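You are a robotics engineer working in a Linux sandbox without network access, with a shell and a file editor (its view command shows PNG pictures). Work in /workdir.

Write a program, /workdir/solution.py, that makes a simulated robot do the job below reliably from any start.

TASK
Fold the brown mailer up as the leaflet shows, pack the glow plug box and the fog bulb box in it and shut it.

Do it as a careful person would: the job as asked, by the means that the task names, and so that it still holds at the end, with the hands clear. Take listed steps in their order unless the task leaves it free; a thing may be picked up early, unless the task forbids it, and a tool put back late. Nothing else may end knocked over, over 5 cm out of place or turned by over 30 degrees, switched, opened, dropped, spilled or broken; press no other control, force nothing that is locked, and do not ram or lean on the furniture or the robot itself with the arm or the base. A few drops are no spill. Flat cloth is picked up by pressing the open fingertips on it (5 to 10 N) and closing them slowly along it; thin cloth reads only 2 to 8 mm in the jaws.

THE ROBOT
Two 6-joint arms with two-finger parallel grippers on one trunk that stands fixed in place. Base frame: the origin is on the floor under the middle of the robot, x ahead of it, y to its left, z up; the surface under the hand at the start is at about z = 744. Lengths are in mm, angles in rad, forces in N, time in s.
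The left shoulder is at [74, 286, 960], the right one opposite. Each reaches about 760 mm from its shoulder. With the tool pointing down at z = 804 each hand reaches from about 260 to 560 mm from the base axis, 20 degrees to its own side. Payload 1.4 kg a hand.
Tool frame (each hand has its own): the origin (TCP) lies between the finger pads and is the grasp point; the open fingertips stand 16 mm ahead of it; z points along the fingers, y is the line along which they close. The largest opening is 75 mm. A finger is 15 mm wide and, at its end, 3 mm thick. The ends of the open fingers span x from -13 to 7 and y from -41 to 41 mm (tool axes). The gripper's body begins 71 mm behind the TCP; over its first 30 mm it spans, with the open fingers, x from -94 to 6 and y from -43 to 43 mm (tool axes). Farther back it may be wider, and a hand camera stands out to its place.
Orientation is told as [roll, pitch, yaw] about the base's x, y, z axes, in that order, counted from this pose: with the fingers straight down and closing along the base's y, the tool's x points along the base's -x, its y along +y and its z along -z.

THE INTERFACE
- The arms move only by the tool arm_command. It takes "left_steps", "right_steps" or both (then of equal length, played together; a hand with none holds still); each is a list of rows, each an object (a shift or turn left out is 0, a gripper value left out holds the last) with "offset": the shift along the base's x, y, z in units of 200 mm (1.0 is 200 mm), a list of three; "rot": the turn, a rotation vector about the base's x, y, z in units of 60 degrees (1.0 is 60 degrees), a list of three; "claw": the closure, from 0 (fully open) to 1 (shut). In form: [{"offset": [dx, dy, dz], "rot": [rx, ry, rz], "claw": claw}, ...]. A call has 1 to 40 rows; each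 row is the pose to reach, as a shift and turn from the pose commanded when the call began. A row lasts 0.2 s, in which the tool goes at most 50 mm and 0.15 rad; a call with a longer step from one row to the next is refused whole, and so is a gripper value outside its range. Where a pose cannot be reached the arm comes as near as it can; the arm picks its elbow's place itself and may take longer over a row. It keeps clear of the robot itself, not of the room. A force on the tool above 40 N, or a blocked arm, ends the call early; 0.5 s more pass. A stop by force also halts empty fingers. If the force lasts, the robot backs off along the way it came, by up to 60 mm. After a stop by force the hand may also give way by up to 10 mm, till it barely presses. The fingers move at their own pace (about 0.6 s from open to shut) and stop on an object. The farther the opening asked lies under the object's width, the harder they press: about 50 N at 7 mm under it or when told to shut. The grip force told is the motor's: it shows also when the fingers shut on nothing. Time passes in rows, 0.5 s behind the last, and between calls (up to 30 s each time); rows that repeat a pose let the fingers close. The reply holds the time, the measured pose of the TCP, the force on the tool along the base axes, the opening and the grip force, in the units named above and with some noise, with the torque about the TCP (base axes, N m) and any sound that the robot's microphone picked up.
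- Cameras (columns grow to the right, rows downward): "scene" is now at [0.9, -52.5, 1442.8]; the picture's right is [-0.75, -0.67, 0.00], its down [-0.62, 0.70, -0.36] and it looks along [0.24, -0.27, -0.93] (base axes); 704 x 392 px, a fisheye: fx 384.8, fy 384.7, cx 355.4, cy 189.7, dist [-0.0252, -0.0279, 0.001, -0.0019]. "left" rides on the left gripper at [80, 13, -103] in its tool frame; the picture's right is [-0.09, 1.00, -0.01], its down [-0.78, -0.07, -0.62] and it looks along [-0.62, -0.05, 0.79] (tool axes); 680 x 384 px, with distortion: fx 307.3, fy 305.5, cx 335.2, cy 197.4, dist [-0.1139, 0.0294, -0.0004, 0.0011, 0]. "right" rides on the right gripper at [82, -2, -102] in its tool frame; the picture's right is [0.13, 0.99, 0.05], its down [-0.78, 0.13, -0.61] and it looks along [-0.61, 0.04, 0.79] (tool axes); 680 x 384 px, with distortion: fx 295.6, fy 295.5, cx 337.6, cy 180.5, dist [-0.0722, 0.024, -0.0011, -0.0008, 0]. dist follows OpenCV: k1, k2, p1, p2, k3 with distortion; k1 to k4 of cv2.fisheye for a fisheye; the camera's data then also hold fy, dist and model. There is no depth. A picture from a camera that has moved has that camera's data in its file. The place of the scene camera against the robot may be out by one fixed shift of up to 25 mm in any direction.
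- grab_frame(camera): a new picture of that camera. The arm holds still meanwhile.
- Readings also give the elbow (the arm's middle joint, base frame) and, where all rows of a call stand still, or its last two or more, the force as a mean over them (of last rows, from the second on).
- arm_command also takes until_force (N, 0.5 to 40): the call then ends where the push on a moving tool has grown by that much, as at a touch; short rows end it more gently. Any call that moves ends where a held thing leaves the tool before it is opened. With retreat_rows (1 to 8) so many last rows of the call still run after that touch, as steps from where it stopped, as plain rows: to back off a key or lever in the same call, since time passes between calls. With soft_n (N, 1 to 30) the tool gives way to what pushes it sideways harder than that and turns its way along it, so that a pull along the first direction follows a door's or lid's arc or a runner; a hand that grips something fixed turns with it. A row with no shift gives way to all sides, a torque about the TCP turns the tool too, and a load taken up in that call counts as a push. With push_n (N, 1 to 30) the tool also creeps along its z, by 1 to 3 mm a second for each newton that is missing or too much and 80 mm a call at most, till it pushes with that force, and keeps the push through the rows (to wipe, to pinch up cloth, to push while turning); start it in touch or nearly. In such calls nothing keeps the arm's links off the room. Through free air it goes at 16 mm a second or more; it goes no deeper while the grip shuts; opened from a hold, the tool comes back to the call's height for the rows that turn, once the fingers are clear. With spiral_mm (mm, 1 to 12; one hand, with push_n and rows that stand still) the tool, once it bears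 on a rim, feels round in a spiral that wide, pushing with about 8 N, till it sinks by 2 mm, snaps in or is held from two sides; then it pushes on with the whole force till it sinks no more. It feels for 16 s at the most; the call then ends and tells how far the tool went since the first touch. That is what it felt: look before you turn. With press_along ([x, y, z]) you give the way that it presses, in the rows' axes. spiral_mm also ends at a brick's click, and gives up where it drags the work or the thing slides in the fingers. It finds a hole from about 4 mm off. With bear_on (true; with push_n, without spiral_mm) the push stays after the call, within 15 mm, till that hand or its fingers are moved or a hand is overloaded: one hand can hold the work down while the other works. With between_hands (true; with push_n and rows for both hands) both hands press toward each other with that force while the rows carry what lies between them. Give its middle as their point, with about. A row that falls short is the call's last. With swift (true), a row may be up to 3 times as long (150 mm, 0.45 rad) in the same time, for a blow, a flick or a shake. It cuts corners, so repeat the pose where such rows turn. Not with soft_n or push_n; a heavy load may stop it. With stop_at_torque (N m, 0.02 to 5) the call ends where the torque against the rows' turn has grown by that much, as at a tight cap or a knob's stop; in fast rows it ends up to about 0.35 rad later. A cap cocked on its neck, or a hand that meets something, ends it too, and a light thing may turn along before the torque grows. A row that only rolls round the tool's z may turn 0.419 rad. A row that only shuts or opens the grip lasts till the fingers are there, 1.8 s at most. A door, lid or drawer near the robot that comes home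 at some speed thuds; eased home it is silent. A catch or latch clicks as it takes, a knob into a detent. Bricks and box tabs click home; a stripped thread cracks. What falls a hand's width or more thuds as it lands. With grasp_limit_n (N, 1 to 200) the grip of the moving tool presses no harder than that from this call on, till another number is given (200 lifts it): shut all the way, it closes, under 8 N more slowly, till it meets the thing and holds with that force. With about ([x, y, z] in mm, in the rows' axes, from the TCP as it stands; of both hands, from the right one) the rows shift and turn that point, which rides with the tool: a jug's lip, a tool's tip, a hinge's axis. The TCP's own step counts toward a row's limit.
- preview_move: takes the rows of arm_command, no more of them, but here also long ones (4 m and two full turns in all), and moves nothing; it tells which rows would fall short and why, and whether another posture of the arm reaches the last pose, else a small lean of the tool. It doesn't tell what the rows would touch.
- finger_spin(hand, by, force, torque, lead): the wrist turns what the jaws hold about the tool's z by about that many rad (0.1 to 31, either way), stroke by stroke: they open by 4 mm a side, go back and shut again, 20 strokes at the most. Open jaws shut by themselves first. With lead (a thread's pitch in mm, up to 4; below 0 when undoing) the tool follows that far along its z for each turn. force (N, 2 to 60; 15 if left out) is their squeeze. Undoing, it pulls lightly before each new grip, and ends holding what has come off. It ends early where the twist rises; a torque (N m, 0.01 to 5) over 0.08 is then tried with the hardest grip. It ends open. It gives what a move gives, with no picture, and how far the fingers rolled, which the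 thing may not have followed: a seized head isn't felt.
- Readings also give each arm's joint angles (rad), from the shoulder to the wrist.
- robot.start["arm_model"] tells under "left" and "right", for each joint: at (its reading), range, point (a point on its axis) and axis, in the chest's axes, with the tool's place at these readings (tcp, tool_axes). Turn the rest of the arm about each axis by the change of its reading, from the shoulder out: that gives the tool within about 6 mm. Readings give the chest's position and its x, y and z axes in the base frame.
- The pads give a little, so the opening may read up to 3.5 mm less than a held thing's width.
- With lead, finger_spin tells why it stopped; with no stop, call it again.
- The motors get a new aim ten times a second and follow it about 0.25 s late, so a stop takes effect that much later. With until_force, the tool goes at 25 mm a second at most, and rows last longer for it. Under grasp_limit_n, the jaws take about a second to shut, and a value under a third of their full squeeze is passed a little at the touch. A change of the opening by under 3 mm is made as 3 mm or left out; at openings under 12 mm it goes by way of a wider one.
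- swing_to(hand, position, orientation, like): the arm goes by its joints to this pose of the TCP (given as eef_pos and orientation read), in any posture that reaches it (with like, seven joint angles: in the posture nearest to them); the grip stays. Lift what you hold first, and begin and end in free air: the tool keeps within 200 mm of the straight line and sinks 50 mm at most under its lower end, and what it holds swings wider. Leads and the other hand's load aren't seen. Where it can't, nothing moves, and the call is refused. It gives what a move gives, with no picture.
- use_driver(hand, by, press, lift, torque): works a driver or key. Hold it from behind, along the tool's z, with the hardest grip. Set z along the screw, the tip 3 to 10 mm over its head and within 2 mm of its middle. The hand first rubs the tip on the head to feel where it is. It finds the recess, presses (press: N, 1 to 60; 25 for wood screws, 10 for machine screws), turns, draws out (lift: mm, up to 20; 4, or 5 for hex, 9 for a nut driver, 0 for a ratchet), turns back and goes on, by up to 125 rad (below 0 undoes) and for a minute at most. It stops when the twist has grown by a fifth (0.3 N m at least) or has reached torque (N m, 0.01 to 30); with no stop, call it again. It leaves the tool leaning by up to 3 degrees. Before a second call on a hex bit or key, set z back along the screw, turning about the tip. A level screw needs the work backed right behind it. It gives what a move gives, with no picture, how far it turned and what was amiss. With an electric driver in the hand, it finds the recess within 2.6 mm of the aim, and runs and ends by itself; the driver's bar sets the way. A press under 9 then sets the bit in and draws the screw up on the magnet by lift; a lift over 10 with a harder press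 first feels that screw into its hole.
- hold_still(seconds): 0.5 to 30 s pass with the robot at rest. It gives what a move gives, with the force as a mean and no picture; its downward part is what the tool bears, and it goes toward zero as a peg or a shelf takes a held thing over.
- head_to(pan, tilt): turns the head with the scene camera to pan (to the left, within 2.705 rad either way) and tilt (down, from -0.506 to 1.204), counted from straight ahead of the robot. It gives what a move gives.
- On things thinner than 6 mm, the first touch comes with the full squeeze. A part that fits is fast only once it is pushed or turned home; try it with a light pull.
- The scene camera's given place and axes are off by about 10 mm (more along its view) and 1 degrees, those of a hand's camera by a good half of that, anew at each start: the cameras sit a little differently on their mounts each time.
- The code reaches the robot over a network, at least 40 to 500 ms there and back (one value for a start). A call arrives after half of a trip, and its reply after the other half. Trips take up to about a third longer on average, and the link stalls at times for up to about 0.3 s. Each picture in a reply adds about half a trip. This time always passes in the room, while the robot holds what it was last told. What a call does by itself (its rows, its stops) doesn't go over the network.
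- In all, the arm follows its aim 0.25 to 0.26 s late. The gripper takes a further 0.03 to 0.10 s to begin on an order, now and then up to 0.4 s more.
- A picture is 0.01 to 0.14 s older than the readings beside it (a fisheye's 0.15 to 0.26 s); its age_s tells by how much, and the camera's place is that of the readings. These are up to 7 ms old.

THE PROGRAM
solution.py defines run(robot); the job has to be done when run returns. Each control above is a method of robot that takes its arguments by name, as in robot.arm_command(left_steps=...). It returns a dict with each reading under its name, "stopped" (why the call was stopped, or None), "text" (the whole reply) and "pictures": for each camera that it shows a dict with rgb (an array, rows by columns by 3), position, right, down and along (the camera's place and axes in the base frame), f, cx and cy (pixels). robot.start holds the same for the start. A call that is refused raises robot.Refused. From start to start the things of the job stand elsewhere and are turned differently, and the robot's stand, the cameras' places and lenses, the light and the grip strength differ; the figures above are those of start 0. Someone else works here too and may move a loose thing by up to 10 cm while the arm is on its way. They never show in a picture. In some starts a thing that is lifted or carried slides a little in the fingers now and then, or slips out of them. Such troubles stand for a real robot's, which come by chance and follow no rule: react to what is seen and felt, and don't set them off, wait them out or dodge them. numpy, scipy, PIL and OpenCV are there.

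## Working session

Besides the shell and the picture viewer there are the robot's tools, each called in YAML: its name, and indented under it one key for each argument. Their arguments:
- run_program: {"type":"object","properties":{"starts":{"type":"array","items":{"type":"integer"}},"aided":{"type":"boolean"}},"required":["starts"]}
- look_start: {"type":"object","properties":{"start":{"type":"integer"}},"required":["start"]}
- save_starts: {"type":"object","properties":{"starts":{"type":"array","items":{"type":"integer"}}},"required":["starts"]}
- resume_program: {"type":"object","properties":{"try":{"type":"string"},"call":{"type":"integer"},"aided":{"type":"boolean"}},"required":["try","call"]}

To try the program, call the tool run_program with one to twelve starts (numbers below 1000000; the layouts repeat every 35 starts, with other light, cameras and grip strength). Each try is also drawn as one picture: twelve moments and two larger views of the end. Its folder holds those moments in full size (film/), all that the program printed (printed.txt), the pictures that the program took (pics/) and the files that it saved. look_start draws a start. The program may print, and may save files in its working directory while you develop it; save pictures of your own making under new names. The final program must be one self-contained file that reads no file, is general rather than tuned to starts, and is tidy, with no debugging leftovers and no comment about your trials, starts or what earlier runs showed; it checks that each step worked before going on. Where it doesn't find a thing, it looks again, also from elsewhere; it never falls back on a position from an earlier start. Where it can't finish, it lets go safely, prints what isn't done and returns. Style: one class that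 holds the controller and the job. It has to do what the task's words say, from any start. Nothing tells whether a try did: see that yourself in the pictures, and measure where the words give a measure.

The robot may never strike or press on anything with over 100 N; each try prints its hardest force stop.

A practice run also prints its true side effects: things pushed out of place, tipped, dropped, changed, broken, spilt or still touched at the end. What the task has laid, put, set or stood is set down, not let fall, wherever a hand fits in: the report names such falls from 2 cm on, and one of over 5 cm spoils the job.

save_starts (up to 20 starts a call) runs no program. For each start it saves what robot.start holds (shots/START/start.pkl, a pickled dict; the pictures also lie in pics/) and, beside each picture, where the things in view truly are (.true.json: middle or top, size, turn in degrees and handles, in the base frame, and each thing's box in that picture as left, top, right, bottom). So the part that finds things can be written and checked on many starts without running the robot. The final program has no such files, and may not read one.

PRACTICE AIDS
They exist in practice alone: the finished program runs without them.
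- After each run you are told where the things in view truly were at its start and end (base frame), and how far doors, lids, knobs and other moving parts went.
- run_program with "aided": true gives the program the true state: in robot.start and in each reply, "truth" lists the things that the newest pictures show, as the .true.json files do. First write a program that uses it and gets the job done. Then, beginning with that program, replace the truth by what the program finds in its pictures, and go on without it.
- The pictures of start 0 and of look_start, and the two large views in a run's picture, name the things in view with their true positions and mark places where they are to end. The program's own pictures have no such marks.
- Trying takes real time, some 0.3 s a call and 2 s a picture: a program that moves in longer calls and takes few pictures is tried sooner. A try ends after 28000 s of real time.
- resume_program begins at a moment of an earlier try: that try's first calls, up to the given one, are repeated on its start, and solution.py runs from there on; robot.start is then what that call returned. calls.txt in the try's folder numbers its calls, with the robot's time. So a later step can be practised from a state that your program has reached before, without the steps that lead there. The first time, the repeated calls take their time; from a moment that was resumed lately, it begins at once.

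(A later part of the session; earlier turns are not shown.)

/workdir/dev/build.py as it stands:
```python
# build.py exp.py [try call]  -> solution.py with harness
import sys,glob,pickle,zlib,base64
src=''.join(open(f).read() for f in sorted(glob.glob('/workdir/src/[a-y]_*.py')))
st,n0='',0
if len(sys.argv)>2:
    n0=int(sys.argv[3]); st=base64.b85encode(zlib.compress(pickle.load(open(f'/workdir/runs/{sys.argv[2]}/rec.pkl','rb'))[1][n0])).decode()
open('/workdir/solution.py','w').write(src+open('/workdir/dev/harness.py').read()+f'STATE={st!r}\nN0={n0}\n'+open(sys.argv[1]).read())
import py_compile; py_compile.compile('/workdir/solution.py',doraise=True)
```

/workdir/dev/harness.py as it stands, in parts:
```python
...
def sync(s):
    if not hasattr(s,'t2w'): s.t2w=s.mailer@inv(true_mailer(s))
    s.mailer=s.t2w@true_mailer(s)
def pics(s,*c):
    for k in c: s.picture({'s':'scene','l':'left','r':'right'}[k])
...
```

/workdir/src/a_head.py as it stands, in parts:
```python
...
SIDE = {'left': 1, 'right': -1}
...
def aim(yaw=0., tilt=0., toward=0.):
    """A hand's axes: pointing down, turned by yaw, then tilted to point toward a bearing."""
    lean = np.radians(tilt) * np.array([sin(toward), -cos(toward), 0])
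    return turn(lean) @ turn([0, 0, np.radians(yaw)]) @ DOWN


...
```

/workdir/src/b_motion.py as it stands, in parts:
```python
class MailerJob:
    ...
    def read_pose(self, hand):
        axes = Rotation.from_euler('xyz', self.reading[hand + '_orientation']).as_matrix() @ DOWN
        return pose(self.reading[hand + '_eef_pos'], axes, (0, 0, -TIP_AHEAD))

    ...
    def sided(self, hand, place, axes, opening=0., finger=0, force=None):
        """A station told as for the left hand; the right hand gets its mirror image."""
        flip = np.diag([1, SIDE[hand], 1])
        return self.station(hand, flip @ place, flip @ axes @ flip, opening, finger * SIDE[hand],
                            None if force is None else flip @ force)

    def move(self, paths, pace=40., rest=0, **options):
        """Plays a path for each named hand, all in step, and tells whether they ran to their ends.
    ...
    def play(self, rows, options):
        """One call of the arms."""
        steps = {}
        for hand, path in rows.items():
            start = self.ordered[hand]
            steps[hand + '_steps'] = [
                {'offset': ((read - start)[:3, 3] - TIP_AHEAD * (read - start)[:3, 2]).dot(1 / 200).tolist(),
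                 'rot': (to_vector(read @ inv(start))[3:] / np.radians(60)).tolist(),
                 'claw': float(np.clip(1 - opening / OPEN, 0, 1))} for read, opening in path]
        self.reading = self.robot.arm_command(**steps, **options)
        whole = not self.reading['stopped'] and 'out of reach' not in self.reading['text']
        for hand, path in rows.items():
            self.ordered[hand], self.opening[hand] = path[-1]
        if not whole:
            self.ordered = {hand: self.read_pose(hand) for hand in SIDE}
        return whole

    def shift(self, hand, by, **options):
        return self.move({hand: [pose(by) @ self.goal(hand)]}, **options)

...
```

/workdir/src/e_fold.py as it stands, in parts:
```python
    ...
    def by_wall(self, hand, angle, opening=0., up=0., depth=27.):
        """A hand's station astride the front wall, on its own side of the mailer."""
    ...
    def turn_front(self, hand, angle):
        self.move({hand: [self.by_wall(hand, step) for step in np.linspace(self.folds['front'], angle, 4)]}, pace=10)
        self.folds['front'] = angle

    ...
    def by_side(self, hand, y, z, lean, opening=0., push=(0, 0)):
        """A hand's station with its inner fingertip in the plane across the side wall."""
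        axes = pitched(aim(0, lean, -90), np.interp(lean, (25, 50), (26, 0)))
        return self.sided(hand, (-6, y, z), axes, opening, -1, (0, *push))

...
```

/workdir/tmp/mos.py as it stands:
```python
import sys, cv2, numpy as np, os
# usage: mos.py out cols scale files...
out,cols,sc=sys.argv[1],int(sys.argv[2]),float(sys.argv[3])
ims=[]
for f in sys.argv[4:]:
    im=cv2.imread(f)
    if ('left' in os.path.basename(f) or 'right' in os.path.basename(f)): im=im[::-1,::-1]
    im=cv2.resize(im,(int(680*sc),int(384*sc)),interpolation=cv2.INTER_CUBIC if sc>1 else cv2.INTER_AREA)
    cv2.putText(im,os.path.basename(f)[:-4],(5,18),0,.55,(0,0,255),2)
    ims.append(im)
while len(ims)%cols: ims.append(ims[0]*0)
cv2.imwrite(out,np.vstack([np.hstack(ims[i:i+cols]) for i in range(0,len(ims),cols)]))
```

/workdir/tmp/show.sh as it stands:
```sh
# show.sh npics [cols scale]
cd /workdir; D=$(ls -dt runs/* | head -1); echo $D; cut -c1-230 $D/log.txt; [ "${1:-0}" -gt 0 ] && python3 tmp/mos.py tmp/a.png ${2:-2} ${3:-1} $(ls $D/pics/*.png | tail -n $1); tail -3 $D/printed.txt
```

resume_program:
  try: "049_start10"
  call: 185
  aided: true

```text
start 10: the program ran to its end; ended at 463 s after 8 calls; force stops 0; side effects: pk mailer front is still touched; pk mailer right inner is still touched; picture: runs/050_start10/film.png
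truly, at the start (base frame, mm): brown mailer middle [429.0, -73.0, 749.0], turned -90.0 degrees; glow plug box middle [341.0, -331.0, 760.0], turned 115.0 degrees; brown mailer inside top [433.0, -73.0, 751.0], turned -90.0 degrees; fog bulb box middle [407.0, 386.0, 761.0], turned -118.0 degrees; brown mailer right front ear middle [348.0, -193.0, 749.0], turned to -0.0 degrees (shut 90.0, open 0.0); brown mailer left front ear middle [347.0, 46.0, 749.0], turned to -0.0 degrees (shut 90.0, open 0.0); brown mailer right outer wall middle [430.0, -198.0, 749.0], turned to -0.0 degrees (shut 90.0, open 0.0); brown mailer right wall top middle [430.0, -228.0, 749.0], turned to 0.0 degrees (shut 90.0, open 0.0); brown mailer right inner wall middle [430.0, -258.0, 749.0], turned to 0.0 degrees (shut 90.0, open 0.0); brown mailer left inner wall middle [429.0, 111.0, 749.0], turned to 0.0 degrees (shut 90.0, open 0.0); brown mailer left wall top middle [429.0, 81.0, 749.0], turned to 0.0 degrees (shut 90.0, open 0.0); brown mailer left outer wall middle [429.0, 52.0, 749.0], turned to -0.0 degrees (shut 90.0, open 0.0); brown mailer front wall middle [347.0, -74.0, 749.0], turned to 0.0 degrees (shut 90.0, open 0.0); brown mailer right back ear middle [511.0, -193.0, 749.0], turned to 0.0 degrees (shut 90.0, open 0.0); brown mailer left back ear middle [511.0, 46.0, 749.0], turned to 0.0 degrees (shut 90.0, open 0.0); brown mailer back wall middle [512.0, -73.0, 749.0], turned to -0.0 degrees (shut 90.0, open 0.0)
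truly, at the end (base frame, mm): brown mailer middle [427.0, 9.0, 750.0], turned -85.0 degrees; glow plug box middle [341.0, -331.0, 760.0], turned 115.0 degrees; brown mailer inside top [431.0, 10.0, 751.0], turned -85.0 degrees; fog bulb box middle [407.0, 386.0, 761.0], turned -118.0 degrees; brown mailer right wall top middle [436.0, -89.0, 805.0], turned to 48.4 degrees (shut 90.0, open 0.0); brown mailer right inner wall middle [434.0, -69.0, 788.0], turned to 92.3 degrees (shut 90.0, open 0.0); brown mailer right outer wall middle [436.0, -90.0, 776.0], turned to 86.5 degrees (shut 90.0, open 0.0); brown mailer right front ear middle [403.0, -89.0, 776.0], turned to 89.1 degrees (shut 90.0, open 0.0); brown mailer left front ear middle [377.0, 117.0, 776.0], turned to 46.2 degrees (shut 90.0, open 0.0); brown mailer right back ear middle [471.0, -83.0, 778.0], turned to 88.7 degrees (shut 90.0, open 0.0); brown mailer front wall middle [370.0, 4.0, 777.0], turned to 87.6 degrees (shut 90.0, open 0.0); brown mailer left outer wall middle [415.0, 134.0, 750.0], turned to 0.9 degrees (shut 90.0, open 0.0); brown mailer left back ear middle [454.0, 112.0, 778.0], turned to 77.8 degrees (shut 90.0, open 0.0); brown mailer right lid wing middle [509.0, -90.0, 857.0], turned to 0.0 degrees (shut 90.0, open 0.0); brown mailer left wall top middle [412.0, 163.0, 751.0], turned to 1.3 degrees (shut 90.0, open 0.0); brown mailer back wall middle [487.0, 15.0, 776.0], turned to 81.4 degrees (shut 90.0, open 0.0)
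truly, parts that move: brown mailer right front ear turns from 90 (shut) to 0 (open) degrees: -0 at the start, -0 to 90 on the way, 89.1 at the end; brown mailer left front ear turns from 90 (shut) to 0 (open) degrees: -0 at the start, -0 to 46.4 on the way, 46.2 at the end; brown mailer right outer wall turns from 90 (shut) to 0 (open) degrees: -0 at the start, -0 to 90.6 on the way, 86.5 at the end; brown mailer right wall top turns from 90 (shut) to 0 (open) degrees: 0 at the start, 0 to 68.3 on the way, 48.4 at the end; brown mailer right inner wall turns from 90 (shut) to 0 (open) degrees: 0 at the start, 0 to 123.1 on the way, 92.3 at the end; brown mailer left inner wall turns from 90 (shut) to 0 (open) degrees: 0 at the start, 0 to 0 on the way, -0 at the end; brown mailer left wall top turns from 90 (shut) to 0 (open) degrees: 0 at the start, 0 to 1.5 on the way, 1.3 at the end; brown mailer left outer wall turns from 90 (shut) to 0 (open) degrees: -0 at the start, -0 to 6.6 on the way, 0.9 at the end
```

```bash
cd /workdir && sh tmp/show.sh 3 3 0.7
```

```text
runs/050_start10
186 r(-7 -95 30) e(5.7 0.9 0.7) F(-0 0 0) w8 M(-5 -0 3|0/0) B=81 F=88 rbe=90 rfe=90 riw=123 row=90 rwt=57
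188 r(-7 -95 30) e(5.6 0.9 0.7) F(1 0 1) w8 M(-5 -0 3|0/0) B=81 F=88 rbe=90 rfe=90 riw=122 row=90 rwt=57
189 r(-7 -90 33) e(3.9 0.4 -0.5) F(1 1 -1) w30 M(-5 -1 3|0/0) B=81 F=88 rbe=89 rfe=89 riw=100 row=88 rwt=53
190 r(-7 -95 41) e(1.6 -0.6 -1.0) F(1 1 -0) w8 M(-6 -2 3|-1/0) B=82 F=88 rbe=90 rfe=90 riw=123 row=91 rwt=56
192 r(-7 -90 41) e(1.6 0.2 1.4) F(-2 -2 1) w30 M(-6 -2 3|-1/1) B=81 F=88 rbe=89 rfe=89 riw=92 row=86 rwt=48
t= 463.0
```

```bash
cd /workdir
python3 - <<'E'
s=open('src/b_motion.py').read()
i=s.index("        self.reading = self.robot.arm_command(**steps, **options)")
j=s.index("    def shift(")
s=s[:i]+'''        self.reading = self.robot.arm_command(**steps, **options)
        whole = not self.reading['stopped'] and 'out of reach' not in self.reading['text']
        for hand, path in rows.items():
            self.ordered[hand], self.opening[hand] = path[-1]
        if not whole:
            self.ordered.update({hand: self.read_pose(hand) for hand in (SIDE if self.reading['stopped'] else rows)})
        return whole

'''+s[j:]
open('src/b_motion.py','w').write(s)
E
cat > tmp/e.py <<'E'
SHOW=['ear','back wall','front wall']
class Dev(MailerJob):
    def main(s):
        h='right'; R=aim(0,36,0)
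        def G(x,z,w,F=0,y=97): return s.sided(h,np.array([x,y,z-4.7])+16*R[:,2],R,w,force=(0,0,-F))
        s.move({h:[s.by_side(h,200,130,25),G(2,110,40),G(2,70,40)]}); s.sync()
        for dx in (0,-5,5):
            s.turn_front('left',86)
            s.move({h:[G(2+dx,26,40,y=100)]*2+[G(2+dx,26,0,y=95)]},pace=14,rest=5,grasp_limit_n=12)
            s.move({h:[G(dx,18,0,18,y=95)]},pace=6,rest=2)
            s.move({h:[G(dx,18,0,6,y=95)]},rest=2,grasp_limit_n=200); s.pics('r')
            s.move({'left':[s.by_wall('left',84,36)]},rest=3)
            s.move({'left':[s.by_wall('left',88,0)]},rest=1)
            s.move({h:[G(2+dx,26,40,y=100)]},rest=1); s.sync()
E
python3 dev/build.py tmp/e.py 049_start10 173
```

```text
(no output)
```

resume_program:
  try: "049_start10"
  call: 173
  aided: true

```text
start 10: the program ran to its end; ended at 476 s after 25 calls; force stops 0; side effects: pk mailer front is still touched; picture: runs/051_start10/film.png
truly, at the start (base frame, mm): brown mailer middle [429.0, -73.0, 749.0], turned -90.0 degrees; glow plug box middle [341.0, -331.0, 760.0], turned 115.0 degrees; brown mailer inside top [433.0, -73.0, 751.0], turned -90.0 degrees; fog bulb box middle [407.0, 386.0, 761.0], turned -118.0 degrees; brown mailer right front ear middle [348.0, -193.0, 749.0], turned to -0.0 degrees (shut 90.0, open 0.0); brown mailer left front ear middle [347.0, 46.0, 749.0], turned to -0.0 degrees (shut 90.0, open 0.0); brown mailer right outer wall middle [430.0, -198.0, 749.0], turned to -0.0 degrees (shut 90.0, open 0.0); brown mailer right wall top middle [430.0, -228.0, 749.0], turned to 0.0 degrees (shut 90.0, open 0.0); brown mailer right inner wall middle [430.0, -258.0, 749.0], turned to 0.0 degrees (shut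 90.0, open 0.0); brown mailer left inner wall middle [429.0, 111.0, 749.0], turned to 0.0 degrees (shut 90.0, open 0.0); brown mailer left wall top middle [429.0, 81.0, 749.0], turned to 0.0 degrees (shut 90.0, open 0.0); brown mailer left outer wall middle [429.0, 52.0, 749.0], turned to -0.0 degrees (shut 90.0, open 0.0); brown mailer front wall middle [347.0, -74.0, 749.0], turned to 0.0 degrees (shut 90.0, open 0.0); brown mailer right back ear middle [511.0, -193.0, 749.0], turned to 0.0 degrees (shut 90.0, open 0.0); brown mailer left back ear middle [511.0, 46.0, 749.0], turned to 0.0 degrees (shut 90.0, open 0.0); brown mailer back wall middle [512.0, -73.0, 749.0], turned to -0.0 degrees (shut 90.0, open 0.0)
truly, at the end (base frame, mm): brown mailer middle [435.0, 9.0, 750.0], turned -85.0 degrees; glow plug box middle [341.0, -331.0, 760.0], turned 115.0 degrees; brown mailer inside top [439.0, 9.0, 751.0], turned -85.0 degrees; fog bulb box middle [407.0, 386.0, 761.0], turned -118.0 degrees; brown mailer right outer wall middle [447.0, -116.0, 750.0], turned to 0.3 degrees (shut 90.0, open 0.0); brown mailer right back ear middle [482.0, -85.0, 779.0], turned to 82.8 degrees (shut 90.0, open 0.0); brown mailer right front ear middle [411.0, -91.0, 777.0], turned to 84.2 degrees (shut 90.0, open 0.0); brown mailer left front ear middle [385.0, 117.0, 777.0], turned to 45.8 degrees (shut 90.0, open 0.0); brown mailer right wall top middle [450.0, -145.0, 750.0], turned to 0.6 degrees (shut 90.0, open 0.0); brown mailer front wall middle [378.0, 3.0, 777.0], turned to 86.3 degrees (shut 90.0, open 0.0); brown mailer right inner wall middle [453.0, -175.0, 751.0], turned to -0.0 degrees (shut 90.0, open 0.0); brown mailer left outer wall middle [424.0, 133.0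, 750.0], turned to 0.4 degrees (shut 90.0, open 0.0); brown mailer left back ear middle [463.0, 112.0, 779.0], turned to 77.8 degrees (shut 90.0, open 0.0); brown mailer left wall top middle [421.0, 163.0, 750.0], turned to 0.4 degrees (shut 90.0, open 0.0); brown mailer right lid wing middle [521.0, -90.0, 857.0], turned to 0.0 degrees (shut 90.0, open 0.0); brown mailer back wall middle [497.0, 15.0, 775.0], turned to 79.8 degrees (shut 90.0, open 0.0)
truly, parts that move: brown mailer right front ear turns from 90 (shut) to 0 (open) degrees: -0 at the start, -0 to 90.2 on the way, 84.2 at the end; brown mailer left front ear turns from 90 (shut) to 0 (open) degrees: -0 at the start, -0 to 45.8 on the way, 45.8 at the end; brown mailer right outer wall turns from 90 (shut) to 0 (open) degrees: -0 at the start, -0 to 0.6 on the way, 0.3 at the end; brown mailer right wall top turns from 90 (shut) to 0 (open) degrees: 0 at the start, 0 to 0.6 on the way, 0.6 at the end; brown mailer right inner wall turns from 90 (shut) to 0 (open) degrees: 0 at the start, 0 to 0 on the way, -0 at the end; brown mailer left inner wall turns from 90 (shut) to 0 (open) degrees: 0 at the start, 0 to 0 on the way, -0 at the end; brown mailer left wall top turns from 90 (shut) to 0 (open) degrees: 0 at the start, 0 to 0.4 on the way, 0.4 at the end; brown mailer left outer wall turns from 90 (shut) to 0 (open) degrees: -0 at the start, -0 to 0.4 on the way, 0.4 at the end
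```

```bash
cd /workdir && sh tmp/show.sh 3 3 0.7
```

```text
runs/051_start10
174 r(10 -97 56) e(-2.1 0.4 2.1) F(0 0 1) w40 M(-8 -2 3|-1/1) B=80 F=88 lbe=78 lfe=46 rbe=83 rfe=84
175 l(-58 61 27) e(-1.5 -0.5 1.6) F(0 0 6) w2 M(-8 -3 2|-0/0) B=79 F=86 lbe=78 lfe=46 rbe=83 rfe=84
176 r(10 -95 12) e(1.7 0.2 1.8) F(-2 -2 1) w10 M(-8 -3 2|-0/0) B=79 F=86 lbe=78 lfe=46 rbe=86 rfe=86
177 r(-36 -109 -23) e(39.2 12.0 24.7) F(-3 -2 25) w3 M(-8 -3 2|-0/0) B=87 F=86 lbe=78 lfe=46 rbe=90 rfe=90
178 r(-6 -100 -6) e(13.7 4.1 11.9) F(-3 -2 16) w2 M(-8 -3 2|-0/0) B=87 F=86 lbe=78 lfe=46 rbe=90 rfe=90
180 l(-59 61 27) e(-0.3 1.3 -0.2) F(1 1 -2) w36 M(-8 -3 2|-0/0) B=87 F=86 lbe=78 lfe=46 rbe=90 rfe=90
181 l(-57 61 27) e(0.4 2.5 1.9) F(-4 1 0) w2 M(-7 -3 3|-0/0) B=87 F=86 lbe=78 lfe=46 rbe=90 rfe=90
182 r(10 -100 12) e(0.5 -2.5 -1.1) F(2 1 -1) w40 M(-5 -2 3|-0/1) B=80 F=86 lbe=78 lfe=46 rbe=83 rfe=84
183 l(-58 61 27) e(-0.5 0.8 1.4) F(0 -1 4) w2 M(-7 -4 3|-0/0) B=79 F=86 lbe=78 lfe=46 rbe=83 rfe=84
184 r(5 -95 12) e(1.0 -1.0 0.8) F(0 -1 0) w10 M(-7 -4 3|-0/0) B=79 F=86 lbe=78 lfe=46 rbe=85 rfe=85
185 r(-41 -109 -23) e(39.2 12.0 24.9) F(-3 -2 25) w3 M(-8 -2 2|-0/0) B=84 F=87 lbe=78 lfe=46 rbe=90 rfe=90
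186 r(-11 -100 -6) e(14.7 4.3 11.6) F(-3 -1 14) w2 M(-8 -2 2|-0/0) B=84 F=87 lbe=78 lfe=46 rbe=90 rfe=90
188 l(-59 61 27) e(-1.0 1.1 -0.6) F(0 -1 -2) w36 M(-8 -2 2|-0/0) B=84 F=87 lbe=78 lfe=46 rbe=90 rfe=90
189 l(-57 61 27) e(1.0 2.9 1.1) F(-3 2 0) w2 M(-7 -2 3|-0/0) B=84 F=87 lbe=78 lfe=46 rbe=90 rfe=90
190 r(5 -100 12) e(-0.1 -2.4 -1.2) F(0 1 -0) w40 M(-4 -4 4|-0/1) B=80 F=85 lbe=78 lfe=46 rbe=83 rfe=84
191 l(-58 61 27) e(0.5 1.1 0.3) F(-0 -1 0) w2 M(-6 -3 2|0/0) B=79 F=86 lbe=78 lfe=46 rbe=83 rfe=84
192 r(15 -95 12) e(3.3 -0.6 3.1) F(0 -2 0) w13 M(-6 -3 2|0/0) B=79 F=86 lbe=78 lfe=46 rbe=83 rfe=84
193 r(-32 -109 -24) e(40.4 11.7 25.8) F(-4 -2 24) w3 M(-6 -3 2|0/0) B=89 F=86 lbe=78 lfe=46 rbe=89 rfe=89
194 r(-1 -99 -6) e(14.9 4.1 12.2) F(-3 -1 15) w2 M(-6 -3 2|0/0) B=89 F=86 lbe=78 lfe=46 rbe=90 rfe=89
196 l(-59 61 27) e(-3.1 2.1 -1.6) F(2 -2 -2) w36 M(-6 -3 2|0/0) B=89 F=60 lbe=78 lfe=46 rbe=90 rfe=88
197 l(-57 61 27) e(0.6 2.7 1.3) F(-3 2 1) w2 M(-6 -3 3|0/0) B=89 F=87 lbe=78 lfe=46 rbe=90 rfe=90
198 r(15 -100 12) e(1.2 -1.7 -0.2) F(1 1 -1) w40 M(-5 -3 3|0/1) B=80 F=86 lbe=78 lfe=46 rbe=83 rfe=84
t= 475.6
```

```bash
cd /workdir && wc -l src/*.py && cat tmp/e.py
```

```text
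  300 src/a_head.py
  140 src/b_motion.py
   89 src/c_calib.py
   21 src/d_slide.py
  192 src/e_fold.py
  742 total
SHOW=['ear','back wall','front wall']
class Dev(MailerJob):
    def main(s):
        h='right'; R=aim(0,36,0)
        def G(x,z,w,F=0,y=97): return s.sided(h,np.array([x,y,z-4.7])+16*R[:,2],R,w,force=(0,0,-F))
        s.move({h:[s.by_side(h,200,130,25),G(2,110,40),G(2,70,40)]}); s.sync()
        for dx in (0,-5,5):
            s.turn_front('left',86)
            s.move({h:[G(2+dx,26,40,y=100)]*2+[G(2+dx,26,0,y=95)]},pace=14,rest=5,grasp_limit_n=12)
            s.move({h:[G(dx,18,0,18,y=95)]},pace=6,rest=2)
            s.move({h:[G(dx,18,0,6,y=95)]},rest=2,grasp_limit_n=200); s.pics('r')
            s.move({'left':[s.by_wall('left',84,36)]},rest=3)
            s.move({'left':[s.by_wall('left',88,0)]},rest=1)
            s.move({h:[G(2+dx,26,40,y=100)]},rest=1); s.sync()
```

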